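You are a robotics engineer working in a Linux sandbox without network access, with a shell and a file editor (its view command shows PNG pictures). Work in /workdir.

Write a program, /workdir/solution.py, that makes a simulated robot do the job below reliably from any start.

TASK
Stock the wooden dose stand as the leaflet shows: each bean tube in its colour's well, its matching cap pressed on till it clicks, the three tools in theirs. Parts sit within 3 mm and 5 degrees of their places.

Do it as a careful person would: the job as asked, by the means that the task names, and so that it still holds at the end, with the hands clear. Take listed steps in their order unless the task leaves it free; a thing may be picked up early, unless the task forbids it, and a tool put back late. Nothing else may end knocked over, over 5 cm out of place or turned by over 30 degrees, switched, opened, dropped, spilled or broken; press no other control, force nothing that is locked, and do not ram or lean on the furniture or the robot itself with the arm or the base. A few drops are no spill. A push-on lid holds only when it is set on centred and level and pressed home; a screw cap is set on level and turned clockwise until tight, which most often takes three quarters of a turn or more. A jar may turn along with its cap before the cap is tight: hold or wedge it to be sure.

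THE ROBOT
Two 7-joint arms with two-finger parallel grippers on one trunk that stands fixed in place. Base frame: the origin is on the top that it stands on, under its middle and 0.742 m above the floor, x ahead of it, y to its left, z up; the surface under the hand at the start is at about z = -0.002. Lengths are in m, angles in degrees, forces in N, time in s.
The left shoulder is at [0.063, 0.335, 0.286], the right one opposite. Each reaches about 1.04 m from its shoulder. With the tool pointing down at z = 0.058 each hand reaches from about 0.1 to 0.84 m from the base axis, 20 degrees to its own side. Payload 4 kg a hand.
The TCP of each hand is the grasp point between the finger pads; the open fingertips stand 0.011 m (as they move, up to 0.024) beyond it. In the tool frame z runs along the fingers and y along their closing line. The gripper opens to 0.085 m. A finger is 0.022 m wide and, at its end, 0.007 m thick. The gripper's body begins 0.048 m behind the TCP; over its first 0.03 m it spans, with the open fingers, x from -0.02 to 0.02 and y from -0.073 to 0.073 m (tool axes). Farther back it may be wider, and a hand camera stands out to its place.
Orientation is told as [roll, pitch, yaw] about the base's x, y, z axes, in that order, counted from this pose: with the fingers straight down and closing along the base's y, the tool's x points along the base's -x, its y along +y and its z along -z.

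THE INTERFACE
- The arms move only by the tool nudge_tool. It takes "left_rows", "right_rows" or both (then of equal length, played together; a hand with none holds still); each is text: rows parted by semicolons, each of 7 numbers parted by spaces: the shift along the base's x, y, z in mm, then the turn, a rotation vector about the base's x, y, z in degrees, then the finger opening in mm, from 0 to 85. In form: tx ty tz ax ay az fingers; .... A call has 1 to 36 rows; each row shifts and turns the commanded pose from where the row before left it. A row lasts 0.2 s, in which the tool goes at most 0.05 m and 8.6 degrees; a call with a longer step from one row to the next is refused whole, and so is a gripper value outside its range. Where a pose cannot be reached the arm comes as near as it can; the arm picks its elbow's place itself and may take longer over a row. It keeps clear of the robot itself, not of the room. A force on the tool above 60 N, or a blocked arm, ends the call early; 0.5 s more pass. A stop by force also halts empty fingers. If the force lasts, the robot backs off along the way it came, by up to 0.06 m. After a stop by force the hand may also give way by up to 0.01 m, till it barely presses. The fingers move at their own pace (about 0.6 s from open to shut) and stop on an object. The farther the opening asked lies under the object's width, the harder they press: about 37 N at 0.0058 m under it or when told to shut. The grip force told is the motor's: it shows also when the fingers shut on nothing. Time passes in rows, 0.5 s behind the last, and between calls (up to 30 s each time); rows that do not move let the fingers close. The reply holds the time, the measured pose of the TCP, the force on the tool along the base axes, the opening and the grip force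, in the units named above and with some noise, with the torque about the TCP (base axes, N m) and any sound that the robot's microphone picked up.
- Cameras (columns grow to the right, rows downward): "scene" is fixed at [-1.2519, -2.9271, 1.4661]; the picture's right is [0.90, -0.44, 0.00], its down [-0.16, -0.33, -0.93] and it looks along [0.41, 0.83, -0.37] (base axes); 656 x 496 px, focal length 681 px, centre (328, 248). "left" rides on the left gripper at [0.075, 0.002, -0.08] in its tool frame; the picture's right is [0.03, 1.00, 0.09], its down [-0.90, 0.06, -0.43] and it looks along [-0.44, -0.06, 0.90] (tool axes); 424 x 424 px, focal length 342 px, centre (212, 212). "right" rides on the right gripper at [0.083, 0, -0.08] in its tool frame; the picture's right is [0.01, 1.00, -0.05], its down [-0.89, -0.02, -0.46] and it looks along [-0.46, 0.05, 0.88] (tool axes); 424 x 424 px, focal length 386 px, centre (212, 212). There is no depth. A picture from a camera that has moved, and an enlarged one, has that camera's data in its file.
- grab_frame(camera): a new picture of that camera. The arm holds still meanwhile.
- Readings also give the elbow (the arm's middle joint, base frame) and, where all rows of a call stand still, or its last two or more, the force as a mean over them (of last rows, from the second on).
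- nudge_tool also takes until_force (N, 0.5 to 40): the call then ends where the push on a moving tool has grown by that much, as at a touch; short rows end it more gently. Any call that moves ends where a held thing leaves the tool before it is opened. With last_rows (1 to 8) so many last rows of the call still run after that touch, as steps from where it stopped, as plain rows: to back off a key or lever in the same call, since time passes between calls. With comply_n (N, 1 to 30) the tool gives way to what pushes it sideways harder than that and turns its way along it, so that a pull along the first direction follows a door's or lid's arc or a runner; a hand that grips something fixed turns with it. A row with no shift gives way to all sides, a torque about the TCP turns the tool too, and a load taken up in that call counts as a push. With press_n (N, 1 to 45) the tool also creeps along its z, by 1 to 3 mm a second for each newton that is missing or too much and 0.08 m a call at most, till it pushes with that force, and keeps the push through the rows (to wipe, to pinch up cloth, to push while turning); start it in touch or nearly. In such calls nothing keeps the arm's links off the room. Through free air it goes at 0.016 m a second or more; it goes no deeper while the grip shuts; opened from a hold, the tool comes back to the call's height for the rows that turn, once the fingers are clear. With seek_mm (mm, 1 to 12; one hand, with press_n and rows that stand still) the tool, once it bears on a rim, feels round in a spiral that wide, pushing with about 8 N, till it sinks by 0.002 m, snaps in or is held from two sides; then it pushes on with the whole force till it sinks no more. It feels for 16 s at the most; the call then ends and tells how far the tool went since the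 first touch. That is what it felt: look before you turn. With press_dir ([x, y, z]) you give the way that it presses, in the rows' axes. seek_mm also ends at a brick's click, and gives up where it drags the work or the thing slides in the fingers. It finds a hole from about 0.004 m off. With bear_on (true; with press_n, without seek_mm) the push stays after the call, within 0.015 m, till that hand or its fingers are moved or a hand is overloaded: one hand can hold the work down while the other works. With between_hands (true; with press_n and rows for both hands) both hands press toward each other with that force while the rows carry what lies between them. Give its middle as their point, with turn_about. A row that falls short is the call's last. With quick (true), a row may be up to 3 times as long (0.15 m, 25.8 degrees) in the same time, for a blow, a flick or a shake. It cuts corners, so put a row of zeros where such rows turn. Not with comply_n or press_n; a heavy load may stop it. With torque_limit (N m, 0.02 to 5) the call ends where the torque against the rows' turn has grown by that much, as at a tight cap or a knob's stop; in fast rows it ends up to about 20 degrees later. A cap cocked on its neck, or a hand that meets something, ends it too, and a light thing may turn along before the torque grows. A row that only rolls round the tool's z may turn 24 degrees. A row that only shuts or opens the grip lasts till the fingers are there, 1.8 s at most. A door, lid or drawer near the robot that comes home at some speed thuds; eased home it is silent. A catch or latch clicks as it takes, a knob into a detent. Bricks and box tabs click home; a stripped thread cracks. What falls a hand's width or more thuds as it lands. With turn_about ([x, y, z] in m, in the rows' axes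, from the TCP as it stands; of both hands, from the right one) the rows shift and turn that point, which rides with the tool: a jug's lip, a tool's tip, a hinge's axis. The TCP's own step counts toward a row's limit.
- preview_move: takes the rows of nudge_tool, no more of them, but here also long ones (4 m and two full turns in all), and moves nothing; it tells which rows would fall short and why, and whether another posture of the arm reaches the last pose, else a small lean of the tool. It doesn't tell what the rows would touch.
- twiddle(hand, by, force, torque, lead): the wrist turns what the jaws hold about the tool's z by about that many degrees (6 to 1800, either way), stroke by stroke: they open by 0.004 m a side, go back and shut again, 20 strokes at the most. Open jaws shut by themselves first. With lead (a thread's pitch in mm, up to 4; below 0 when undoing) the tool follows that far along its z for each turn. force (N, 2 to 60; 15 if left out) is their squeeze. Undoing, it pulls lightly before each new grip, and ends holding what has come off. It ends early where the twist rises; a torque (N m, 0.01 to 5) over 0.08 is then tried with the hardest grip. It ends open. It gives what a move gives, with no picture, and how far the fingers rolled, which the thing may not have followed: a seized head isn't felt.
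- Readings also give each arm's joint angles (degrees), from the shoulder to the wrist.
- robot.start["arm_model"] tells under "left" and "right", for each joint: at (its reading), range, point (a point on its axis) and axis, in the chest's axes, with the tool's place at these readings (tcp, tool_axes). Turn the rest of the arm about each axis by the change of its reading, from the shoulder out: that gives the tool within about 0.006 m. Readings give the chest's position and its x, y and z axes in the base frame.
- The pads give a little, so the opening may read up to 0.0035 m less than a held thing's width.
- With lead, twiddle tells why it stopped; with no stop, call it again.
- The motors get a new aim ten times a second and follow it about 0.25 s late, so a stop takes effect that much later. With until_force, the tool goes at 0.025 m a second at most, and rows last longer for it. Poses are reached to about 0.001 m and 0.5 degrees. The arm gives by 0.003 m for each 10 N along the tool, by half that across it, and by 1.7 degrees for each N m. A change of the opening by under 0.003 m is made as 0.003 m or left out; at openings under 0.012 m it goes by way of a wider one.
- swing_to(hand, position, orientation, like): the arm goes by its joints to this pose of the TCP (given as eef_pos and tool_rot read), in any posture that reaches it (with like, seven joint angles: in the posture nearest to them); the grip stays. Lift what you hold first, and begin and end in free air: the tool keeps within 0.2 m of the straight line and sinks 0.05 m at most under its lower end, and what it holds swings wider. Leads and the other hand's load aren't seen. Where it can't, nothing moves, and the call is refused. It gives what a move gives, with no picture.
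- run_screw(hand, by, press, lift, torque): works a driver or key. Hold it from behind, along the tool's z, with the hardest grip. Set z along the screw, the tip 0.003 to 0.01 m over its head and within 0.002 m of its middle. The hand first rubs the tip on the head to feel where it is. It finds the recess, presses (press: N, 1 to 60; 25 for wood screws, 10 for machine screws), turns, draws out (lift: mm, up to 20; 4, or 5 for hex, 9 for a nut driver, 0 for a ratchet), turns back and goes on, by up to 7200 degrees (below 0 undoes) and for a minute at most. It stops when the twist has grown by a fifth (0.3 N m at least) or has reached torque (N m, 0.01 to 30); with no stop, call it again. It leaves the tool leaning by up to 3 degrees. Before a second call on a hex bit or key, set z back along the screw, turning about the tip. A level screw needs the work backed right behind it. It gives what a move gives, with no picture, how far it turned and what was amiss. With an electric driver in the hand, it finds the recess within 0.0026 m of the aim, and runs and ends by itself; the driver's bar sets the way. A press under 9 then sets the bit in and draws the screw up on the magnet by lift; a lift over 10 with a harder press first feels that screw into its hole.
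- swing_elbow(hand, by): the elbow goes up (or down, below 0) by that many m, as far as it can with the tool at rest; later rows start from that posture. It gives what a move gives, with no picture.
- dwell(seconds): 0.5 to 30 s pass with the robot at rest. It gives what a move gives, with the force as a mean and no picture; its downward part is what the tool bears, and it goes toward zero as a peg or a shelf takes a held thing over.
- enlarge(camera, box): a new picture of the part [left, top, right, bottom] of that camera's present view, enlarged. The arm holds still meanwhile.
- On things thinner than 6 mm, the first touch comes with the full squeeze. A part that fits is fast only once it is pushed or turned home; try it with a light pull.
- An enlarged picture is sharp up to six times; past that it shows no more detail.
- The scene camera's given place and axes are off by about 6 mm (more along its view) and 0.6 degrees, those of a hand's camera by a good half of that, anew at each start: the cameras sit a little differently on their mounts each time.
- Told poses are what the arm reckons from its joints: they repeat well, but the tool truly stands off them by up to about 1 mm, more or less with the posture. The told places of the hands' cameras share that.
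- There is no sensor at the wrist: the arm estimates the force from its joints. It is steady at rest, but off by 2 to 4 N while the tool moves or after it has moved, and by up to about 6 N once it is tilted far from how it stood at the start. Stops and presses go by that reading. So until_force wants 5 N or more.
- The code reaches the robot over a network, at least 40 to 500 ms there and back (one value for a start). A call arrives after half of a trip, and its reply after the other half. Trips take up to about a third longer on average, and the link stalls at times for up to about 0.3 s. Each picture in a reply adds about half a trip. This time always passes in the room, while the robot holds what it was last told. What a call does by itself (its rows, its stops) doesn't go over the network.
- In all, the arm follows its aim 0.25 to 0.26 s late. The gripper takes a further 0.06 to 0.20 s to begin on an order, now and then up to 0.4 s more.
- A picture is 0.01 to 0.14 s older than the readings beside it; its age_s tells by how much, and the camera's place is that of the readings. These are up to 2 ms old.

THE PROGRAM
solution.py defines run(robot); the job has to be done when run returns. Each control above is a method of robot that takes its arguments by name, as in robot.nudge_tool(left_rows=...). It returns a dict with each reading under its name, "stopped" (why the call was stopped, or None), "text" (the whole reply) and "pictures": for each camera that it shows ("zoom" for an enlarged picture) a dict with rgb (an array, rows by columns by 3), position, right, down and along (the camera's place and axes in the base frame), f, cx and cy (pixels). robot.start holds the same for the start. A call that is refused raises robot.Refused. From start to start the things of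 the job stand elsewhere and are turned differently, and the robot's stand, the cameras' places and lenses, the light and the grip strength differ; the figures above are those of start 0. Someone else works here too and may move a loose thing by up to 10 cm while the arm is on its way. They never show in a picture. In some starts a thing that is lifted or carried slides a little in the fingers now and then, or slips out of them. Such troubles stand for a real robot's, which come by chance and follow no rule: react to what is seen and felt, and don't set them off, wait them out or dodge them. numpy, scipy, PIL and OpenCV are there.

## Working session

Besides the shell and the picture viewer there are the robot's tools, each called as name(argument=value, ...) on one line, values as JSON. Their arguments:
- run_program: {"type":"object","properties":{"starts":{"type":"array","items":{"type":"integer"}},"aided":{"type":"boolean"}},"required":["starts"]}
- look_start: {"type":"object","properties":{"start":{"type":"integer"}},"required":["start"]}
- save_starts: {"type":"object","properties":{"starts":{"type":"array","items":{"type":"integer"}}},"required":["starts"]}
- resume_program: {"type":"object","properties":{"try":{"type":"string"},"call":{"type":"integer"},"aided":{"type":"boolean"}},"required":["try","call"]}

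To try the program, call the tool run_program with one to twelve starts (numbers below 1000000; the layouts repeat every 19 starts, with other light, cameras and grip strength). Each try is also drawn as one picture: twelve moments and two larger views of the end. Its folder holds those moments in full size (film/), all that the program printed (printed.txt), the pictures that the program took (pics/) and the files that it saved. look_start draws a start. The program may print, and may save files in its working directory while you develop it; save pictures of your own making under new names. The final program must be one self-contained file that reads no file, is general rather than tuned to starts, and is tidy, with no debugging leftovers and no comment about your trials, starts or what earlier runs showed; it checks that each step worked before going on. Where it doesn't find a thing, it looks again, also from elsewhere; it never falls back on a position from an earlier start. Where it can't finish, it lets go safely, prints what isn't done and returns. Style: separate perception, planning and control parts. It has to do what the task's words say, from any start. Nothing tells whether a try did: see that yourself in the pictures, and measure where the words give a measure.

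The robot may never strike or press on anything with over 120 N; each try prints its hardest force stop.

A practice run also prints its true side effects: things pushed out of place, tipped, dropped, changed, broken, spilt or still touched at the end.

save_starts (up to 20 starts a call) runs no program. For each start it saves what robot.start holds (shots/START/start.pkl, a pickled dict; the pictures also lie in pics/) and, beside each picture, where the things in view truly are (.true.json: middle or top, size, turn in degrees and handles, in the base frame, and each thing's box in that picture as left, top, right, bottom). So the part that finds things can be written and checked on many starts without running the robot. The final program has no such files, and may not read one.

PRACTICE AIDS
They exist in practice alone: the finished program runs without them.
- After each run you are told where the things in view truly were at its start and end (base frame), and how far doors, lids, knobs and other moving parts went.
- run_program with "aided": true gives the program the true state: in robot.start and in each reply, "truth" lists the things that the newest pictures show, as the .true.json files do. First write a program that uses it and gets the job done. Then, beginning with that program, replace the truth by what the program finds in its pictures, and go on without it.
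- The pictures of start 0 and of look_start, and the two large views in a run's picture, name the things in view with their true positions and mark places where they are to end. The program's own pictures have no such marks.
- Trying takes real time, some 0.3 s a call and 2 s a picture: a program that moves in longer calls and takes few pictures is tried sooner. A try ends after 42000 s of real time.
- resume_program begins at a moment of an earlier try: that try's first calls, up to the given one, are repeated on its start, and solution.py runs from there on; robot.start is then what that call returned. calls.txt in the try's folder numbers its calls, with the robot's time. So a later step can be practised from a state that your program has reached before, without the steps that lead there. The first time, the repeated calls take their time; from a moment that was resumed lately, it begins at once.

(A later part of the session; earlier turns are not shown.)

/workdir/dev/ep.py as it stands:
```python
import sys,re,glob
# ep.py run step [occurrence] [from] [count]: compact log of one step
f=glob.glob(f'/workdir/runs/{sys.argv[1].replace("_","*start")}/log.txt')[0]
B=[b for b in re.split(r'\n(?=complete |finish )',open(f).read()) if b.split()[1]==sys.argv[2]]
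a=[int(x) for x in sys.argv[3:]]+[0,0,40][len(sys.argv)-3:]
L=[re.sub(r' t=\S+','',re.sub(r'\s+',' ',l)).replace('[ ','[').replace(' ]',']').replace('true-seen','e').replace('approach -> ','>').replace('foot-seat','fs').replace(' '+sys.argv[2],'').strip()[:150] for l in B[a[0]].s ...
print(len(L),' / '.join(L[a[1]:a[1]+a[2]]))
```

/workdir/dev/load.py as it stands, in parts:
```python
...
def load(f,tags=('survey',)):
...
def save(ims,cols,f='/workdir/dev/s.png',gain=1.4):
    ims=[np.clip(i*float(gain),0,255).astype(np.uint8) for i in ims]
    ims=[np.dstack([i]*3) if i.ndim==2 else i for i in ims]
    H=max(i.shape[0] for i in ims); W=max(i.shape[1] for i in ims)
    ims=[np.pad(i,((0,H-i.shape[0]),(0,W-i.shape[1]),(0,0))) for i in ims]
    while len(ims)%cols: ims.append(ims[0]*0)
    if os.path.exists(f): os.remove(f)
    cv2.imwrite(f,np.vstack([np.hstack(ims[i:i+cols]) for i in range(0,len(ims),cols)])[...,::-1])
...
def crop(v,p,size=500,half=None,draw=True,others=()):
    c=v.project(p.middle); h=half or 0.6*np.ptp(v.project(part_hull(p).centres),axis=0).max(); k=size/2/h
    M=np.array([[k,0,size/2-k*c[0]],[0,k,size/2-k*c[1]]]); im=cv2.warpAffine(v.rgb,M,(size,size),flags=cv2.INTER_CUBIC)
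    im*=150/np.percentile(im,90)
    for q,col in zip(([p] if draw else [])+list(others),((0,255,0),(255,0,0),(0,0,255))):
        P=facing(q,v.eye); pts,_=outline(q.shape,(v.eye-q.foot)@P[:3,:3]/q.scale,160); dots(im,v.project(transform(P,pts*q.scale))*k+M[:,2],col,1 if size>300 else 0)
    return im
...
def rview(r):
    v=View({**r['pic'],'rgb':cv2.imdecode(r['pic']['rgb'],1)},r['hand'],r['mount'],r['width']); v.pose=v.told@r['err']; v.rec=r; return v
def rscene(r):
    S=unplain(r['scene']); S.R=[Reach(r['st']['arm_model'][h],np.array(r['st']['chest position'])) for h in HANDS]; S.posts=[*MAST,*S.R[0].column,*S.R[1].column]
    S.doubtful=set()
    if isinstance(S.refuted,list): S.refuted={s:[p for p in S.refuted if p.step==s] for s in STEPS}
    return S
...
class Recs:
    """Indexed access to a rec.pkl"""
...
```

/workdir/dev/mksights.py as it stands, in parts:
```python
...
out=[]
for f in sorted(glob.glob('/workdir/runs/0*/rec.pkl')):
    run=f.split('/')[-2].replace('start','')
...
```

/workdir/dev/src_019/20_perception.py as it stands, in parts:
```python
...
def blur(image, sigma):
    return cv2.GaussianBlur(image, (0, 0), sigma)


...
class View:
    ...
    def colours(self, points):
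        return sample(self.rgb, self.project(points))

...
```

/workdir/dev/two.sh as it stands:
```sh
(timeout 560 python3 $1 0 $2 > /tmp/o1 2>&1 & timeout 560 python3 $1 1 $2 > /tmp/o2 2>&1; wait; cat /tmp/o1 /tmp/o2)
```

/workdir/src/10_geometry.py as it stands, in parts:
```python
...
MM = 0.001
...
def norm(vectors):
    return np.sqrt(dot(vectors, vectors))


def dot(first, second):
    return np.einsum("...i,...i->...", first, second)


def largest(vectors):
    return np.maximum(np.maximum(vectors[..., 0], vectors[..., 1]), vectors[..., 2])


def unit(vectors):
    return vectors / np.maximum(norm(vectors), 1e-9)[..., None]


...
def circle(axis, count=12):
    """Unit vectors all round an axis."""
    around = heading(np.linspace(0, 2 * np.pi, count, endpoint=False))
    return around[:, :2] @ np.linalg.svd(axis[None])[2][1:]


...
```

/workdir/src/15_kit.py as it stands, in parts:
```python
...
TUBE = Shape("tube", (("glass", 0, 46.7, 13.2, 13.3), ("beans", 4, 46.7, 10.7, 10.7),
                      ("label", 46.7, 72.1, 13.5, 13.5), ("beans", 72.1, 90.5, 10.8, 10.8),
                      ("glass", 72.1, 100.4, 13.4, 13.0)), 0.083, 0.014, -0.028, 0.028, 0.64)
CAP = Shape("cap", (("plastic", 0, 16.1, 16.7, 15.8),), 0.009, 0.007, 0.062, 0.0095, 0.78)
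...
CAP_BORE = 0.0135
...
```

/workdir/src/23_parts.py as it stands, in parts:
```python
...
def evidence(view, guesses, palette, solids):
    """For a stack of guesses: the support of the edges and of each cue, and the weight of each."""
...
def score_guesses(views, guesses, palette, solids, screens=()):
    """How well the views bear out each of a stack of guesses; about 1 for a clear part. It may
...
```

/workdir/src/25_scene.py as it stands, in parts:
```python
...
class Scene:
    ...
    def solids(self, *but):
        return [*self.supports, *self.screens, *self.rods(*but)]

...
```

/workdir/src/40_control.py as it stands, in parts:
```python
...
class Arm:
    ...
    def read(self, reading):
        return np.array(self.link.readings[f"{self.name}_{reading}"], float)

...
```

run_program(starts=[55,56,59,69,70,73], aided=true)

```text
start 55: the program ran to its end; ended at 2380 s after 1642 calls; force stops 0; side effects: none; picture: runs/023_start55/film.png
truly, at the start (base frame, m): bean tube middle [0.318, 0.353, 0.049], turned -147.0 degrees; bean tube middle [0.149, 0.272, 0.049], turned -74.0 degrees; bean tube middle [0.556, 0.264, 0.049], turned -87.0 degrees; bean tube middle [0.433, 0.134, 0.049], turned 118.0 degrees; bean tube middle [0.35, 0.167, 0.049], turned 21.0 degrees; bean tube middle [0.185, 0.125, 0.049], turned 129.0 degrees; bean tube middle [0.266, 0.343, 0.049], turned 164.0 degrees; bean mister middle [0.359, 0.284, 0.045], turned -77.0 degrees; grinder brush middle [0.468, 0.232, 0.058], turned 55.0 degrees; dosing funnel middle [0.438, -0.008, 0.023], turned -30.0 degrees; tube cap middle [0.428, -0.192, 0.007], turned -165.0 degrees; tube cap middle [0.169, 0.052, 0.007], turned 75.0 degrees; tube cap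 middle [0.34, -0.254, 0.007], turned -104.0 degrees; tube cap middle [0.275, -0.265, 0.007], turned 84.0 degrees; tube cap middle [0.329, -0.322, 0.007], turned -130.0 degrees; tube cap middle [0.528, -0.334, 0.007], turned 113.0 degrees
truly, at the end (base frame, m): bean tube middle [0.356, 0.098, 0.062], turned 125.0 degrees; bean tube middle [0.358, 0.043, 0.062], turned -102.0 degrees; bean tube middle [0.359, -0.011, 0.062], turned -102.0 degrees; bean tube middle [0.36, -0.066, 0.062], turned 35.0 degrees; bean tube middle [0.363, -0.12, 0.062], turned -10.0 degrees; bean tube middle [0.293, 0.097, 0.062], turned -152.0 degrees; bean tube middle [0.295, 0.042, 0.062], turned 74.0 degrees; bean mister middle [0.296, -0.013, 0.054], turned -23.0 degrees; grinder brush middle [0.298, -0.068, 0.067], turned 91.0 degrees; dosing funnel middle [0.299, -0.122, 0.047], turned 100.0 degrees; tube cap middle [0.358, 0.043, 0.11], turned 132.0 degrees; tube cap middle [0.359, -0.011, 0.11], turned -135.0 degrees; tube cap middle [0.36, -0.066, 0.11], turned 97.0 degrees; tube cap middle [0.363, -0.12, 0.11], turned 14.0 degrees; tube cap middle [0.293, 0.097, 0.11], turned 9.0 degrees; tube cap middle [0.295, 0.042, 0.11], turned -120.0 degrees

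start 56: the program ran to its end; ended at 1446 s after 936 calls; force stops 0; side effects: none; picture: runs/023_start56/film.png
truly, at the start (base frame, m): bean tube middle [0.251, 0.184, 0.05], turned -58.0 degrees; bean tube middle [0.562, 0.259, 0.05], turned -94.0 degrees; bean tube middle [0.492, 0.093, 0.05], turned -101.0 degrees; bean tube middle [0.463, 0.387, 0.05], turned -51.0 degrees; bean tube middle [0.391, 0.393, 0.05], turned 166.0 degrees; bean tube middle [0.124, 0.204, 0.05], turned -103.0 degrees; bean mister middle [0.392, 0.299, 0.045], turned -41.0 degrees; grinder brush middle [0.506, 0.251, 0.059], turned -169.0 degrees; dosing funnel middle [0.322, 0.376, 0.023], turned 88.0 degrees; tube cap middle [0.213, -0.187, 0.006], turned 62.0 degrees; tube cap middle [0.341, -0.256, 0.006], turned 10.0 degrees; tube cap middle [0.225, -0.074, 0.006], turned -157.0 degrees; tube cap middle [0.284, -0.281, 0.006], turned -19.0 degrees; tube cap middle [0.498, -0.247, 0.006], turned 137.0 degrees; tube cap middle [0.477, -0.055, 0.006], turned -103.0 degrees; tube cap middle [0.473, 0.001, 0.006], turned 57.0 degrees
truly, at the end (base frame, m): bean tube middle [0.388, 0.118, 0.063], turned -52.0 degrees; bean tube middle [0.391, 0.062, 0.063], turned -143.0 degrees; bean tube middle [0.395, 0.006, 0.063], turned -141.0 degrees; bean tube middle [0.398, -0.05, 0.063], turned -120.0 degrees; bean tube middle [0.402, -0.106, 0.063], turned -87.0 degrees; bean tube middle [0.323, 0.114, 0.063], turned -110.0 degrees; bean tube middle [0.327, 0.058, 0.063], turned -128.0 degrees; bean mister middle [0.33, 0.002, 0.054], turned -128.0 degrees; grinder brush middle [0.333, -0.055, 0.068], turned -108.0 degrees; dosing funnel middle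 [0.338, -0.11, 0.047], turned 171.0 degrees; tube cap middle [0.388, 0.118, 0.112], turned 86.0 degrees; tube cap middle [0.391, 0.062, 0.112], turned 13.0 degrees; tube cap middle [0.395, 0.006, 0.112], turned 161.0 degrees; tube cap middle [0.398, -0.05, 0.112], turned 35.0 degrees; tube cap middle [0.402, -0.106, 0.112], turned 162.0 degrees; tube cap middle [0.323, 0.114, 0.112], turned -103.0 degrees

start 59: the program ran to its end; ended at 1535 s after 1064 calls; force stops 0; side effects: none; picture: runs/023_start59/film.png
truly, at the start (base frame, m): bean tube middle [0.43, 0.123, 0.046], turned -8.0 degrees; bean tube middle [0.053, 0.086, 0.046], turned -25.0 degrees; bean tube middle [0.153, 0.092, 0.046], turned 88.0 degrees; bean tube middle [0.122, 0.227, 0.046], turned -143.0 degrees; bean tube middle [0.505, 0.297, 0.046], turned -70.0 degrees; bean tube middle [0.388, 0.337, 0.046], turned -166.0 degrees; bean tube middle [0.568, 0.214, 0.046], turned 18.0 degrees; bean mister middle [0.328, 0.266, 0.041], turned -74.0 degrees; grinder brush middle [0.442, 0.217, 0.055], turned -168.0 degrees; dosing funnel middle [0.172, 0.312, 0.018], turned 178.0 degrees; tube cap middle [0.398, -0.094, 0.002], turned 56.0 degrees; tube cap middle [0.378, -0.231, 0.002], turned 84.0 degrees; tube cap middle [0.102, -0.201, 0.002], turned -97.0 degrees; tube cap middle [0.141, -0.074, 0.002], turned -82.0 degrees; tube cap middle [0.313, -0.293, 0.002], turned 35.0 degrees; tube cap middle [0.092, 0.055, 0.002], turned -76.0 degrees
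truly, at the end (base frame, m): bean tube middle [0.322, 0.086, 0.058], turned -20.0 degrees; bean tube middle [0.325, 0.03, 0.058], turned -25.0 degrees; bean tube middle [0.328, -0.027, 0.058], turned 99.0 degrees; bean tube middle [0.331, -0.084, 0.058], turned -166.0 degrees; bean tube middle [0.334, -0.14, 0.058], turned -119.0 degrees; bean tube middle [0.257, 0.083, 0.058], turned -36.0 degrees; bean tube middle [0.26, 0.026, 0.058], turned -174.0 degrees; bean mister middle [0.263, -0.03, 0.05], turned -87.0 degrees; grinder brush middle [0.265, -0.087, 0.063], turned 138.0 degrees; dosing funnel middle [0.269, -0.143, 0.043], turned 9.0 degrees; tube cap middle [0.322, 0.086, 0.108], turned 111.0 degrees; tube cap middle [0.325, 0.03, 0.108], turned 102.0 degrees; tube cap middle [0.328, -0.027, 0.108], turned -25.0 degrees; tube cap middle [0.331, -0.084, 0.108], turned -81.0 degrees; tube cap middle [0.334, -0.14, 0.108], turned 71.0 degrees; tube cap middle [0.257, 0.083, 0.108], turned -93.0 degrees

start 69: the program ran to its end; ended at 1851 s after 1134 calls; force stops 0; side effects: none; picture: runs/023_start69/film.png
truly, at the start (base frame, m): bean tube middle [0.347, 0.308, 0.041], turned -1.0 degrees; bean tube middle [0.391, 0.094, 0.041], turned 177.0 degrees; bean tube middle [0.412, 0.02, 0.041], turned -42.0 degrees; bean tube middle [0.137, 0.271, 0.041], turned 56.0 degrees; bean tube middle [0.153, 0.083, 0.041], turned -95.0 degrees; bean mister middle [0.362, 0.209, 0.037], turned 152.0 degrees; grinder brush middle [0.461, 0.147, 0.05], turned 23.0 degrees; dosing funnel middle [0.576, 0.165, 0.016], turned 42.0 degrees; tube cap middle [0.091, -0.115, 0.0], turned 86.0 degrees; tube cap middle [0.352, -0.242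, 0.0], turned -121.0 degrees; tube cap middle [0.276, -0.3, 0.0], turned 121.0 degrees; leaflet middle [0.534, -0.12, 0.128], turned -95.0 degrees; tube holder middle [0.36, 0.183, 0.004], turned -95.0 degrees; dose stand middle [0.262, -0.046, 0.012], turned -93.0 degrees; copper hopper middle [0.268, -0.435, 0.027], turned -100.0 degrees
truly, at the end (base frame, m): bean tube middle [0.305, 0.058, 0.053], turned -38.0 degrees; bean tube middle [0.302, 0.006, 0.053], turned -178.0 degrees; bean tube middle [0.299, -0.047, 0.053], turned -171.0 degrees; bean tube middle [0.297, -0.1, 0.053], turned -115.0 degrees; bean tube middle [0.294, -0.154, 0.053], turned -42.0 degrees; bean tube middle [0.243, 0.062, 0.053], turned -166.0 degrees; bean tube middle [0.241, 0.009, 0.053], turned -71.0 degrees; bean mister middle [0.238, -0.044, 0.046], turned 176.0 degrees; grinder brush middle [0.236, -0.097, 0.058], turned -41.0 degrees; dosing funnel middle [0.233, -0.15, 0.039], turned -102.0 degrees; tube cap middle [0.302, 0.006, 0.1], turned -164.0 degrees; tube cap middle [0.299, -0.047, 0.1], turned -114.0 degrees; tube cap middle [0.297, -0.101, 0.1], turned 45.0 degrees; tube cap middle [0.241, 0.009, 0.1], turned 79.0 degrees

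start 70: the program ran to its end; ended at 1468 s after 963 calls; force stops 0; side effects: none; picture: runs/023_start70/film.png
truly, at the start (base frame, m): bean tube middle [0.135, -0.016, 0.047], turned -59.0 degrees; bean tube middle [0.166, 0.098, 0.047], turned -24.0 degrees; bean tube middle [0.332, 0.163, 0.047], turned -76.0 degrees; bean tube middle [0.05, 0.153, 0.047], turned 95.0 degrees; bean tube middle [0.448, 0.158, 0.047], turned -84.0 degrees; bean tube middle [0.174, 0.221, 0.047], turned 137.0 degrees; bean tube middle [0.471, 0.373, 0.047], turned -45.0 degrees; bean mister middle [0.368, 0.274, 0.043], turned -155.0 degrees; grinder brush middle [0.473, 0.219, 0.056], turned -59.0 degrees; dosing funnel middle [0.515, 0.282, 0.021], turned -137.0 degrees; tube cap middle [0.427, -0.035, 0.006], turned -120.0 degrees; tube cap middle [0.134, -0.217, 0.006], turned -156.0 degrees; tube cap middle [0.275, -0.281, 0.006], turned 69.0 degrees; tube cap middle [0.497, -0.326, 0.006], turned 163.0 degrees; tube cap middle [0.317, -0.246, 0.006], turned -19.0 degrees; tube cap middle [0.435, -0.279, 0.006], turned -180.0 degrees
truly, at the end (base frame, m): bean tube middle [0.347, 0.092, 0.06], turned -65.0 degrees; bean tube middle [0.346, 0.037, 0.06], turned -24.0 degrees; bean tube middle [0.345, -0.017, 0.06], turned -111.0 degrees; bean tube middle [0.344, -0.071, 0.06], turned 89.0 degrees; bean tube middle [0.342, -0.125, 0.06], turned -91.0 degrees; bean tube middle [0.284, 0.093, 0.06], turned 179.0 degrees; bean tube middle [0.283, 0.039, 0.06], turned -104.0 degrees; bean mister middle [0.282, -0.015, 0.052], turned -90.0 degrees; grinder brush middle [0.281, -0.07, 0.065], turned -38.0 degrees; dosing funnel middle [0.28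, -0.124, 0.045], turned -155.0 degrees; tube cap middle [0.347, 0.092, 0.108], turned -162.0 degrees; tube cap middle [0.346, 0.037, 0.108], turned -84.0 degrees; tube cap middle [0.345, -0.017, 0.108], turned 140.0 degrees; tube cap middle [0.344, -0.071, 0.108], turned 157.0 degrees; tube cap middle [0.342, -0.125, 0.108], turned -20.0 degrees; tube cap middle [0.284, 0.093, 0.108], turned -127.0 degrees

start 73: the program ran to its end; ended at 1996 s after 1268 calls; force stops 0; side effects: none; picture: runs/023_start73/film.png
truly, at the start (base frame, m): bean tube middle [0.423, 0.023, 0.047], turned -18.0 degrees; bean tube middle [0.153, 0.178, 0.047], turned 33.0 degrees; bean tube middle [0.559, 0.189, 0.047], turned 133.0 degrees; bean tube middle [0.213, 0.359, 0.047], turned 31.0 degrees; bean tube middle [0.425, 0.128, 0.047], turned -37.0 degrees; bean tube middle [0.268, 0.361, 0.047], turned -136.0 degrees; bean mister middle [0.39, 0.26, 0.043], turned -144.0 degrees; grinder brush middle [0.499, 0.201, 0.056], turned 72.0 degrees; dosing funnel middle [0.592, 0.308, 0.02], turned 123.0 degrees; tube cap middle [0.213, -0.22, 0.004], turned 168.0 degrees; tube cap middle [0.267, -0.309, 0.004], turned -9.0 degrees; tube cap middle [0.375, -0.371, 0.004], turned 113.0 degrees; tube cap middle [0.403, -0.178, 0.004], turned 27.0 degrees; tube cap middle [0.168, 0.04, 0.004], turned -169.0 degrees; leaflet middle [0.574, -0.092, 0.138], turned -96.0 degrees; dose stand middle [0.291, -0.019, 0.017], turned -100.0 degrees
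truly, at the end (base frame, m): bean tube middle [0.349, 0.085, 0.06], turned -18.0 degrees; bean tube middle [0.339, 0.03, 0.06], turned 3.0 degrees; bean tube middle [0.329, -0.026, 0.06], turned -7.0 degrees; bean tube middle [0.32, -0.081, 0.06], turned -18.0 degrees; bean tube middle [0.31, -0.136, 0.06], turned 59.0 degrees; bean tube middle [0.285, 0.097, 0.06], turned 61.0 degrees; bean tube middle [0.275, 0.041, 0.06], turned 50.0 degrees; bean mister middle [0.265, -0.014, 0.052], turned -74.0 degrees; grinder brush middle [0.255, -0.07, 0.065], turned 46.0 degrees; dosing funnel middle [0.246, -0.126, 0.045], turned 39.0 degrees; tube cap middle [0.349, 0.085, 0.11], turned 159.0 degrees; tube cap middle [0.339, 0.03, 0.11], turned 44.0 degrees; tube cap middle [0.329, -0.026, 0.11], turned 141.0 degrees; tube cap middle [0.32, -0.081, 0.11], turned -117.0 degrees; tube cap middle [0.285, 0.097, 0.11], turned 63.0 degrees; tube cap middle [0.275, 0.041, 0.11], turned 166.0 degrees
```

```bash
cd /workdir; python3 dev/sm.py '023*'; ls runs/023_start55; rm -rf runs/023*/pics; grep -h "swing \|drift" runs/023*/log.txt | sed 's/^ *//' | head -20
```

```text
## 023_start55 The stand is stocked. | END calls 1642 swings 270 pics 184 cpu 213 real 2154 MB 479
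  tube0:SLID,DEVDROP,search,swing 2,lay_over,stand v  tube2:SLID,DEVDROP,search,swing 3,lay_over,stand v  cap1:SLID3,SEEK4,DEVDROP,search,swing 3,lay_over3,stand v  cap2:DEVDROP,search  cap4:swing   cap5:DEVDROP,search,swing ,lay_over  funnel9:DEVDROP,search,swing   mister7:SLID2
## 023_start56 The stand is stocked. | END calls 936 swings 114 pics 114 cpu 106 real 1322 MB 479
  tube1:slipped,search  cap1:not where  tube5:SLID  mister7:DEVDROP,search,stand v
## 023_start59 The stand is stocked. | END calls 1064 swings 128 pics 127 cpu 168 real 1455 MB 479
  tube0:stand v  tube3:SLID  cap0:stand v  cap3:DEVDROP,search,swing   tube5:SLID,DEVDROP,search,swing ,lay_over2,stand v  tube6:stand v  cap5:stand v  cap6:stand v  funnel9:DEVDROP,search,stand v2  brush8:stand v
## 023_start69 The stand is stocked. | END calls 1134 swings 166 pics 136 cpu 139 real 1638 MB 479
  tube2:DEVDROP,search  cap1:not where  tube5:SLID,stand v  cap6:DEVDROP,search,swing 7,lay_over,not where  funnel9:stand v  brush8:DEVDROP,search,swing 
## 023_start70 The stand is stocked. | END calls 963 swings 108 pics 125 cpu 120 real 1377 MB 479
  cap2:SLID2  cap4:DEVDROP,search,swing   cap5:swing 3,not where  brush8:DEVDROP,search,tour  mister7:stand v
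## 023_start73 The stand is stocked. | END calls 1268 swings 218 pics 148 cpu 183 real 1710 MB 479
  tube3:SLID  tube4:SLID,DEVDROP,search2,swing 6,lay_over,tour,not seen,stand v  cap0:stand v  cap4:slipped,search  tube5:SLID  funnel9:stand v  mister7:DEVDROP,search,swing 
calls.txt
film
film.png
log.txt
pics
printed.txt
rec.pkl
solution.py
swing 0.037 0.008 [ 42.  19.  -1. 112.   7.  73.  13.]
drift 0.064
swing 0.063 0.004 [ -7.  28.   1.  99. -10.  62. -41.]
swing 0.039 0.004 [ 84.  39.   0. 106.  64.  16. -88.]
swing 0.043 0.006 [ 83.  37.  -0. 106.  44.  16. -64.]
swing 0.031 0.007 [ 82.  36.  -0. 105.  28.  18. -46.]
swing 0.036 0.005 [ 24.  20.   0. 115.  30.  34. 106.]
swing 0.034 0.006 [ 19.  21.   0.  93.   7.  35. -13.]
drift 0.086
swing 0.086 0.011 [ 25.  19.  -3. 118. -11.  64. 159.]
swing 0.019 0.015 [ 66.  43.  -3.  74.  19.  48. 135.]
drift 0.028
drift 0.034
swing 0.034 0.007 [  96.   13.   -1.  131.   41.   39. -112.]
swing 0.045 0.005 [ 54.  13.   0. 108.  18.  39. -40.]
swing 0.045 0.003 [ 85.  25.   2. 105.   3.  50.  81.]
drift 0.063
swing 0.063 0.010 [ 36.  10.  -3. 135. -18.  55. 154.]
swing 0.065 0.010 [73. 31. -2. 96. 18. 72. 35.]
drift 0.027
```

```bash
cd /workdir
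for f in runs/023*/log.txt; do grep -n -B1 -A2 "drift 0.0[4-9]\|drift 0.1" $f | sed 's/  */ /g' | cut -c1-90 | tr '\n' '/' | sed 's/--/\n/g'; echo; done
```

```text
25- feel True off [-0.1 -0.1 34.3]/26: drift 0.064/27- swing 0.063 0.004 [ -7. 28. 1. 99. -10. 62. -41.]/28- examine tube0 v25-28 True 0.90 tube0@[ 0.429 -0.302 0.012] ax[-0. 1. 0.] true-seen [ 0/
/201- feel True off [ 0.6 -0.6 34.9]/202: drift 0.086/203- examine cap1 v101-104 True 1.08 cap1@[ 0.189 -0.156 0.015] ax[ 0.32 -0.95 -0. ] true-/204- fetch cap1 t=1392/1352/

174- feel True off [ 0.2 0.4 33. ]/175: drift 0.063/176- examine tube5 v81-84 True 0.68 tube5@[ 0.1 -0.179 0.007] ax[-1. 0.1 0. ] true-seen [1/177- fetch tube5 t=951/919/

179- swing 0.040 0.002 [ 27. 21. 2. 107. 12. 51. -84.]/180: drift 0.043/181- swing 0.043 0.005 [ 42. 20. 1. 121. 28. 53. -132.]/182- examine cap5 v82-85 True 1.16 cap5@[ 0.365 -0.262 0.005] ax[-0. -0. 1.] true-seen [-0/
```

```bash
cd /workdir && python3 dev/ep.py 023_55 cap1 0 0 100; echo; python3 dev/ep.py 023_73 tube4 0 0 60; echo; python3 dev/ep.py 023_70 brush8 0 0 30
```

```text
86 complete / fetch / >left [90. -12.] m1.15 o0.052 / follow v70-70 True 1.12 moved [0.6 -0.6 -0.1] e [-0.9 -0.1 0.9] tilt 0 / follow v71-71 True 1.11 moved [-0. 0.1 -0.2] e [-0.8 -0.2 1.1] tilt 0 / insert / TEXT ['heard: thud'] F [-0.5, 0.1, -1.6] / DEVDROP@[0.28 0.035 0.167] ax[0. -0. 1.] / orange cap: dev drop / search / find v72-75 1.05@[0.227 0.005 0.006] ax[0. -0. 1.] 0s / examine v76-79 True 1.11@[0.226 0.004 0.006] ax[-0. 0. -1.] / fetch / >left [-168. 36.] m-1.13 o0.052 / follow v80-80 True 1.05 moved [0.1 1. -0.2] [-0.001 0.003 -1.] / follow v81-81 True 1.06 moved [0.1 0.2 -0.1] [-0.001 0.003 -1.] / insert / > / lay_over / >left [-90. -54.] m1.85 o0.042 / feel True off [0.4 -0.2 18.5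] / examine v82-85 True 0.97@[0.456 -0.231 0.016] ax[-0.01 1. 0.] e [0.2 0.5 0.3] tilt 94 / fetch / swing 0.036 0.005 [24. 20. 0. 115. 30. 34. 106.] / >right [-89. -45.] m0.74 o0.052 / follow v86-86 True 1.11 moved [-0.6 2.4 -0.3] e [0.8 -1.9 0.5] tilt 94 [0.012 1. 0.003] / insert / >right [-90. 45.] m1.23 o0.042 / stand v87-87 True moved 1.7 / sight v87 SLID [1.5 -0. 3.] 0.0deg e [0.1 1.2 -5.3] tilt 176 fs [2.7 1.3 35.1] / >right [-90. 45.] m1.23 o0.042 / feel True off [0.1 0.8 3.9] / sight v88 SLID [-5.2 0. -6.8] 4.5deg e [0.3 -3.7 1.3] tilt 177 fs [-5.4 0.4 9.6] / >right [-90. 40.] m1.24 o0.042 / feel True off [-0.3 0.6 16.3] / sight v89 SLID [3.5 0. 1.] 1.5deg e [-0.1 0.3 1.3] tilt 179 fs [2.8 -0.3 9.5] / >right [-90. 39.] m1.25 o0.042 / feel True off [-0.2 0.8 17.5] / sight v90 e [-0.2 -0.2 1.3] tilt 177 fs [-0.5 -0.1 9.5] / >right [-90. 39.] m1.25 o0.042 / feel True off [0.1 0.5 17.9] / sight v91 adj [0. 0. -0.3] 0.0deg e [0.5 -0. 1.3] tilt 178 fs [-0.3 0.2 9.5] / >right [-90. 39.] m1.25 o0.042 / feel True off [-0.3 0.5 17.4] / SEEK went [1.7 1.5 1.7] / sight v92 adj [0. 0. 0.4] 0.0deg e [-0.5 0.1 1.3] tilt 178 fs [-3.6 1. 9.5] / >right [-90. 39.] m1.25 o0.042 / feel True off [-0. 0.4 17.4] / SEEK went [0.1 1.6 -0.3] / sight v93 adj [-0. -0. -0.3] 0.0deg e [-0.3 0.1 1.3] tilt 178 fs [-0.5 1.9 9.5] / >right [-90. 39.] m1.25 o0.042 / feel True off [-0.2 0.4 17.2] / SEEK went [2. 0.8 1.7] / sight v94 adj [0. 0. 0.5] 0.0deg e [0.1 0.5 1.3] tilt 178 fs [-3.1 0.7 9.5] / >right [-90. 39.] m1.25 o0.042 / feel True off [0.1 0.4 17.5] / SEEK went [-1.2 -0.2 -1.2] / lay_over / >right [-78. 39.] m2.52 o0.042 / feel True off [0.3 0.7 32.8] / swing 0.034 0.006 [19. 21. 0. 93. 7. 35. -13.] / examine v95-98 True 1.19@[0.433 -0.188 0.007] ax[-0. -0. -1.] e [-1.1 -0.7 0.4] tilt 180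 / fetch / >right [-60. 45.] m-0.91 o0.052 / follow v99-99 True 1.13 moved [-1.6 0. -0.1] e [0.5 -0.7 0.5] tilt 180 [-0. -0.002 -1.] / follow v100-100 True 1.11 moved [0.1 0. -0.1] e [0.4 -0.7 0.7] tilt 180 [-0. -0.002 -1.] / insert / > / lay_over / >right [-72. -45.] m1.42 o0.042 / feel True off [0.6 -0.6 34.9] / examine v101-104 True 1.08@[0.189 -0.156 0.015] ax[0.32 -0.95 -0.] e [0.5 0.1 0.7] tilt 90 / fetch / swing 0.086 0.011 [25. 19. -3. 118. -11. 64. 159.] / >left [-252. -36.] m0.53 o0.052 / follow v105-105 True 1.05 moved [1.6 -0.3 -0.2] e [-1.1 0.3 0.9] tilt 90 [0.343 -0.939 -0.002] / insert / >left [-96. 54.] m0.78 o0.042 / sight v106 adj [-0.7 0. 0.] 0.0deg e [-0.7 -1.1 -0.6] tilt 2 fs [-0.5 -1.3 31.4] / >left [-96. 54.] m0.78 o0.042 / feel True off [0.2 -0.4 9.6] / follow v107-107 True 0.89 moved [-0.7 -0.1 0.1] e [0.8 -1.5 0.7] tilt 0 / press_home / >left [-78. -0.] m0.66 o0.000 / feel True off [0.7 -0.4 5.8] / TEXT ['heard: snap'] F [-2.2, 1.7, 18.9]

46 complete / fetch / >right [-204. -0.] m1.26 o0.046 / follow v34-34 True 0.77 moved [-0.7 -0.4 0.] e [0.4 -0.6 0.3] tilt 0 / follow v35-35 True 0.86 moved [-0.5 0.3 0.] e [0.9 -0.8 0.3] tilt 0 / insert / DEVDROP@[0.428 0.043 0.123] ax[0. -0. 1.] / blue tube: dev drop / search / follow brush8 v36-39 False 0.81 moved [0. 0. 0.] e [1.2 5.8 0.1] tilt 8 / find v36-39 0.63@[0.456 0.141 0.009] ax[0.93 0.38 0.] e [-1.2 -0.4 0.1] tilt 90 9s / examine v40-43 True 0.64@[0.456 0.141 0.009] ax[0.93 0.37 0.] e [-1.2 -0.2 -0.5] tilt 90 / swing 0.019 0.016 [53. 44. -4. 62. 9. 64. 153.] / examine brush8 v44-47 True 0.93 brush8@[0.5 0.207 0.055] ax[0.04 0.14 0.99] e [0.6 0.7 1.] tilt 8 / fetch / >right [-158. -0.] m-2.03 o0.046 / follow v48-48 True 0.66 moved [-0.7 0. -0.2] e [-0.5 -0.3 -0.3] tilt 90 [0.929 0.371 0.002] / insert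 / > / lay_over / >right [-96. -0.] m1.52 o0.036 / feel True off [0.2 -0.5 34.9] / examine v49-52 False 0.60 / search / find v53-56 0.33@[0.437 -0.064 0.008] ax[0.11 0.99 0.] e [-0.3 -0.7 0.7] tilt 90 8s / tour / find v57-66 0.74@[0.304 -0.133 0.022] ax[0.32 -0.18 0.93] e [16.3 51.8 38.3] tilt 0 10s / examine v67-70 True 0.68@[0.437 -0.064 0.009] ax[0.11 0.99 0.] e [0.2 -0.8 -0.3] tilt 90 / swing 0.021 0.015 [25. 32. -4. 96. -9. 75. 156.] / swing 0.015 0.015 [42. 24. -4. 107. 11. 44. 127.] / examine v71-74 True 0.62@[0.437 -0.064 0.009] ax[0.11 0.99 0.] e [-0.1 -0.7 0.2] tilt 90 / fetch / >right [-96. -36.] m-0.15 o0.046 / follow v75-75 True 0.71 moved [-0.2 -1.6 -0.] e [0.1 0.9 0.2] tilt 90 [0.122 0.993 0.002] / insert / swing 0.021 0.015 [27. 34. -4. 88. -18. 66. 118.] / >right [-42. 54.] m1.02 o0.036 / stand v76-76 True moved 1.7 / sight v76 SLID [2.6 -0. 0.] 0.7deg e [-0.1 0.9 0.1] tilt 0 fs [3.1 0.9 68.2] / swing 0.020 0.017 [-0. 40. -3. 106. -34. 80. 155.] / >right [-42. 55.] m1.01 o0.036 / feel True off [0.3 -0.2 6.9] / follow v77-77 False 0.42 moved [0. 0. 0.] e [0.3 0.7 -0.7] tilt 0 / blue tube: it is not seen in its seat / swing 0.021 0.016 [-0. 41. -3. 106. -34. 79. 156.] / examine v78-81 True 1.08@[0.31 -0.136 0.061] ax[0. -0. 1.] e [0. 0.1 -1.] tilt 0

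23 complete / fetch / >left [-156. -0.] m1.28 o0.034 / follow v98-98 True 1.20 moved [-0. 0.2 -0.] e [-0.7 0.7 0.8] tilt 0 / follow v99-99 True 1.25 moved [0.2 0.3 -0.1] e [-0.9 0.3 0.9] tilt 0 / insert / TEXT ['head pan, tilt: [-2.6, 63.6]', 'heard: thud'] F [2.0, 0.3, 0.0] / DEVDROP@[0.395 0.036 0.241] ax[-0.01 -0.01 1.] / brush: dev drop / search / find v100-103 0.26@[0.504 -0.073 0.115] ax[0.36 0.08 -0.93] e [-52.9 92.7 -109.7] tilt 89 10s / tour / find v104-113 1.31@[0.451 0.019 0.004] ax[0.08 -1. 0.02] e [0.2 1.3 0.6] tilt 89 9s / examine v114-117 True 1.43@[0.451 0.019 0.004] ax[0.07 -1. 0.02] e [0.5 0.9 0.6] tilt 89 / fetch / >left [-86. 36.] m-0.10 o0.034 / follow v118-118 True 1.49 moved [0.3 0.7 0.] e [0.2 0.2 0.6] tilt 89 [0.074 -0.997 0.021] / insert / >left [-24. -53.] m1.17 o0.024 / sight v119 adj [1. 0. 0.] 0.7deg e [-0.6 0.1 0.5] tilt 0 fs [0.4 0.2 76.3] / >left [-24. -52.] m1.18 o0.024 / feel True off [0.3 -0.2 7.9] / follow v120-120 True 1.09 moved [-0.4 0.6 -0.] e [0.1 -0.1 0.8] tilt 0
```

```bash
cd /workdir && cat > /tmp/x.py <<'E'
exec(open('/workdir/dev/load.py').read())
ims=[]
R=Recs('023_55'); V=[rview(r) for r in R[82:86]]; p=rscene(R[86]).parts[CAP,1]; print(rscene(R[82]).parts[CAP,1].axis,p.axis); ims+=[crop(v,p,300,draw=False) for v in V]
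for cap in (p,p.flipped):
  rings = np.multiply.outer(CAP_BORE + np.array([-2, 1.2]) * MM, cap.scale * circle(cap.axis, 36))
  for view in V:
    side = dot(unit(view.eye - cap.middle), cap.axis)
    inner, rim = np.log(largest(view.colours(rings + (cap.top if side > 0 else cap.foot))) + 10); print('%.2f %.2f'%(side,np.quantile(rim-inner,0.75)),end=' | ')
  print()
R=Recs('023_73'); S=rscene(R[75]); p=S.parts[TUBE,4]
for a in (49,71):
    V=[rview(r) for r in R[a:a+4]]; ims+=[crop(v,p,300,draw=False) for v in V]
    for v in V: s,w=evidence(v,p[None],S.palette,S.solids(p.step)); print((s/w).ravel().round(2),end=' ')
    print()
save(ims,4,gain=1.2)
E
python3 /tmp/x.py
```

```text
[-0.00281182 -0.99999209 -0.00281208] [-0.01273762  0.99991526  0.00268637]
0.07 0.16 | -0.52 0.15 | -0.29 0.08 | -0.02 -0.01 | 
-0.07 0.16 | 0.52 0.15 | 0.29 0.08 | 0.02 -0.01 | 
[0.45 0.94 0.77] [0.43 0.9  1.  ] [0.35 0.75 0.7 ] [0.34 0.82 0.79] 
[0.49 0.91 0.77] [0.43 0.98 1.  ] [0.36 0.74 0.71] [0.32 0.82 0.8 ] 
```

View /workdir/dev/s.png

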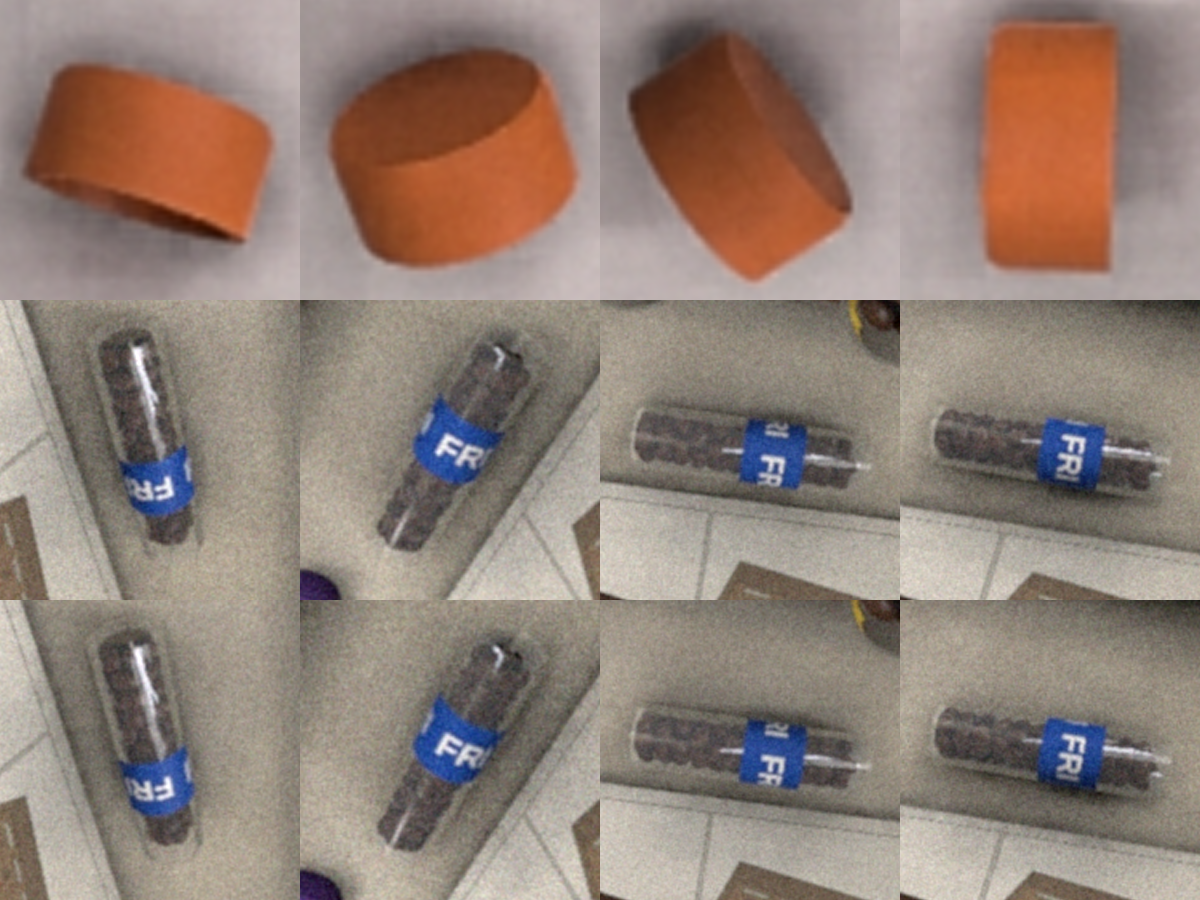

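```bash
cd /workdir && cat > dev/grain_t.py <<'E'
exec(open('/workdir/dev/load.py').read())
import re,collections
for f in sorted(glob.glob('/workdir/runs/0*/rec.pkl'))[int(sys.argv[1])::2]:
    run=f.split('/')[-2].replace('start','')
    if run<'018': continue
    R=Recs(run); s=open(f[:-7]+'log.txt').read(); C=collections.defaultdict(list)
    for m in re.finditer(r'examine (tube\d) v(\d+)-(\d+) True .*true-seen \[(.*)\] tilt (\d+)',s):
        if norm(np.array(m[4].split(),float))>3 or int(m[3])+1>=len(R): continue
        a,b=int(m[2]),int(m[3]); r=R[a]; k=r['hand'][0]+('L' if int(m[5])>45 else 'U')
        if len(C[k])>3: continue
        S=rscene(R[b+1]); p=S.parts[TUBE,int(m[1][-1])]; o=[]
        for sg in (0.8,1.3,1.8):
            V=[rview(r) for r in R[a:b+1]]
            for v in V: v.smooth=blur(v.rgb,sg)
            o.append(score_guesses(V,p[None],S.palette,S.solids(p.step))[0])
            if sg==0.8: gx,gy=V[0].gradients; n=np.sqrt(np.quantile(blur(dot(gx,gx)+dot(gy,gy),1),0.3))*100
        C[k].append([n,*o])
    print(run,{k:[np.mean(x,0).round(2).tolist(),np.min(x,0)[1].round(2).item()] for k,x in C.items() if x})
E
sh dev/two.sh dev/grain_t.py
```

```text
018_45 {}
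018_47 {}
019_49 {'lL': [[1.08, 0.94, 0.94, 0.91], 0.94], 'lU': [[0.99, 1.09, 1.07, 1.02], 1.09]}
019_51 {'lL': [[0.95, 1.11, 1.08, 1.01], 1.0], 'lU': [[0.9, 1.25, 1.22, 1.19], 1.15], 'rL': [[1.09, 0.79, 0.78, 0.76], 0.73], 'rU': [[1.4, 0.89, 0.9, 0.88], 0.81]}
019_53 {'lU': [[1.8, 0.92, 0.92, 0.86], 0.92]}
023_55 {'rL': [[0.68, 1.06, 1.04, 1.0], 0.94], 'lL': [[1.69, 0.87, 0.86, 0.83], 0.87], 'lU': [[1.71, 1.17, 1.16, 1.13], 1.17]}
023_59 {'lL': [[1.11, 0.85, 0.83, 0.77], 0.85], 'rL': [[1.08, 0.72, 0.73, 0.74], 0.72], 'rU': [[1.22, 1.14, 1.16, 1.17], 1.14]}
023_70 {}
018_46 {}
018_48 {}
019_50 {'lL': [[1.1, 1.06, 1.04, 0.98], 0.96], 'lU': [[0.63, 1.3, 1.25, 1.2], 1.28], 'rL': [[0.7, 0.89, 0.85, 0.8], 0.85], 'rU': [[1.1, 0.87, 0.83, 0.77], 0.87]}
019_52 {'rL': [[0.54, 1.17, 1.15, 1.1], 1.17]}
019_54 {'rL': [[1.28, 0.93, 0.97, 0.98], 0.87]}
023_56 {'lU': [[1.63, 1.07, 1.08, 1.05], 1.07]}
023_69 {'rU': [[1.22, 1.11, 1.1, 1.06], 1.11]}
023_73 {'rL': [[2.18, 0.69, 0.73, 0.72], 0.66], 'rU': [[1.89, 1.08, 1.12, 1.1], 1.08]}
```

```bash
cd /workdir && grep -h "examine .* False" runs/019*/log.txt runs/023*/log.txt | awk '{print $2,$5}' | sort | uniq -c | awk '{printf "%s:%s ",$2,$3}'; echo; grep -h "examine .* True" runs/019*/log.txt runs/023*/log.txt | awk '$5<0.75{print $2,$5}' | sort | tr '\n' ' '; cat dev/eps_t.py | head -40
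```

```text
funnel9:0.28 funnel9:0.37 tube4:0.60 tube5:0.00 tube5:0.56 tube5:0.57 tube5:0.58 tube6:0.28 tube6:0.32 tube6:0.39 
cap6 0.58 cap6 0.60 cap6 0.67 tube1 0.69 tube1 0.70 tube3 0.69 tube4 0.62 tube4 0.64 tube4 0.68 tube4 0.70 tube5 0.61 tube5 0.68 exec(open('/workdir/dev/load.py').read())
def episode(f):
    d=pickle.load(open(f,'rb')); S=rscene(d['recs'][0]); st=(SH[d['step'][0]],d['step'][1]); S.parts.pop(st,None); S.refuted={s:[] for s in STEPS}; S.doubtful=set()
    return d,S,st,[rview(r) for r in d['recs']]
def chosen(pat=''):
    seen=set(); out=[]
    for f in sorted(glob.glob(f'/workdir/dev/eps/*{pat}*.pkl')):
        d=pickle.load(open(f,'rb')); r=d['recs'][0]; far=norm(np.array(r['pic']['position'])-d['centre'])>0.3
        k=(f[17:23],d['step'],tuple((d['centre']/0.02).round()),far)
        if k not in seen: seen.add(k); out.append(f)
    return out
if __name__=='__main__':
  for f in chosen(sys.argv[2] if len(sys.argv)>2 else "")[int(sys.argv[1])::2]:
    d,S,st,V=episode(f); t=time.time(); s,p=S.find(st,V,np.inf,[]); t=time.time()-t
    su,w=sum(np.array(evidence(v,p[None],S.palette,S.solids(st))) for v in V if v.shows(p.middle))[:,:,0] if s else np.ones((2,1))
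    fs=''
    if os.environ.get('FALSE'):
        ob=S.objections; S.objections=lambda g,r:ob(g,r)+5*(norm(g.middle-d['centre'])<0.04); s2,p2=S.find(st,V,np.inf,[]); fs='F%.2f'%s2
    print(f[19:-4].ljust(18),'%.2f %s e%4.1f %3d/%3d d%.2f %2.0fs'%(s,fs,norm(p.middle-d['centre'])/MM,angle_between(p.axis,UP)/DEG,d['tilt'],norm(V[0].eye-d['centre']),t),(su/(w+1e-6)).round(2),flush=True)
```

```bash
cd /workdir && grep -l "examine cap6" runs/019*/log.txt runs/023*/log.txt; python3 dev/ep.py 023_69 cap6 0 0 60 | sed 's/ \/ swing[^/]*//g'
```

```text
runs/019_start49/log.txt
runs/023_start69/log.txt
46 complete / fetch / >right [-120. -24.] m1.03 o0.051 / follow v90-90 True 0.94 moved [0.6 -0.1 -0.1] e [-0.4 -0.4 0.4] tilt 0 / follow v91-91 True 0.85 moved [-0.1 0.1 -0.1] e [-0.3 -0.5 0.5] tilt 0 / insert / DEVDROP@[0.249 0.001 0.156] ax[-0. 0. 1.] / white cap: dev drop / search/ find v92-95 0.87@[0.225 -0.016 0.04] ax[-0. -0. 1.] e [76.8 22. 60.2] tilt 0 1s / examine v96-99 True 0.67@[0.225 -0.015 0.04] ax[-0. -0. -1.] e [-0.5 -0.6 0.] tilt 180 / fetch / >left [42. -45.] m-1.59 o0.051 / follow v100-100 True 0.83 moved [0. 0.5 0.1] e [-0.5 -1. -0.1] tilt 180 [-0.001 -0. -1.] / follow v101-101 True 0.67 moved [-0.7 -0.6 0.2] e [0.2 -0.4 -0.3] tilt 180 [-0.001 0. -1.] / insert / > / lay_over / >left [-210. 45.] m1.19 o0.041 / feel True off [-0.4 -0.1 35.1] / examine v102-105 True 0.58@[0.236 -0.284 0.007] ax[0.87 -0.49 0.02] e [-0.3 -0.2 1.9] tilt 90 / fetch / >right [-209. -36.] m0.52 o0.051 / follow v106-106 False 0.43 moved [0. 0. 0.] e [-0.3 -0.2 1.9] tilt 90 [0.872 -0.489 0.02] / white cap: it is not where it was / examine v107-110 True 0.60@[0.236 -0.284 0.007] ax[0.87 -0.49 0.01] e [-0.1 -0.3 1.8] tilt 90 / fetch / >right [-209. -36.] m0.53 o0.051 / follow v111-111 True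 0.48 moved [-0.2 0.5 0.] e [0.1 -0.8 1.8] tilt 90 [0.868 -0.497 0.008] / insert/ swing 0.017 0.017 [25. 36. -4. 93. -38. 80. 135.]/ swing 0.018 0.018 [27. 38. -4. 93. -37. 85. 140.]/ >right [-18. 54.] m0.40 o0.041 / sight v112 e [1.1 -0.3 -0.] tilt 0 fs [0.3 0.1 31.5] / >right [-18. 54.] m0.40 o0.041 / feel True off [-0.1 0.5 8.7] / follow v113-113 True 1.02 moved [0.1 0.5 0.1] e [1.3 -0.8 0.3] tilt 0 / press_home/ >right [12. -0.] m0.65 o0.000 / feel True off [0.3 1.2 5.9] / TEXT ['heard: snap'] F [0.5, 0.1, 16.7]
```

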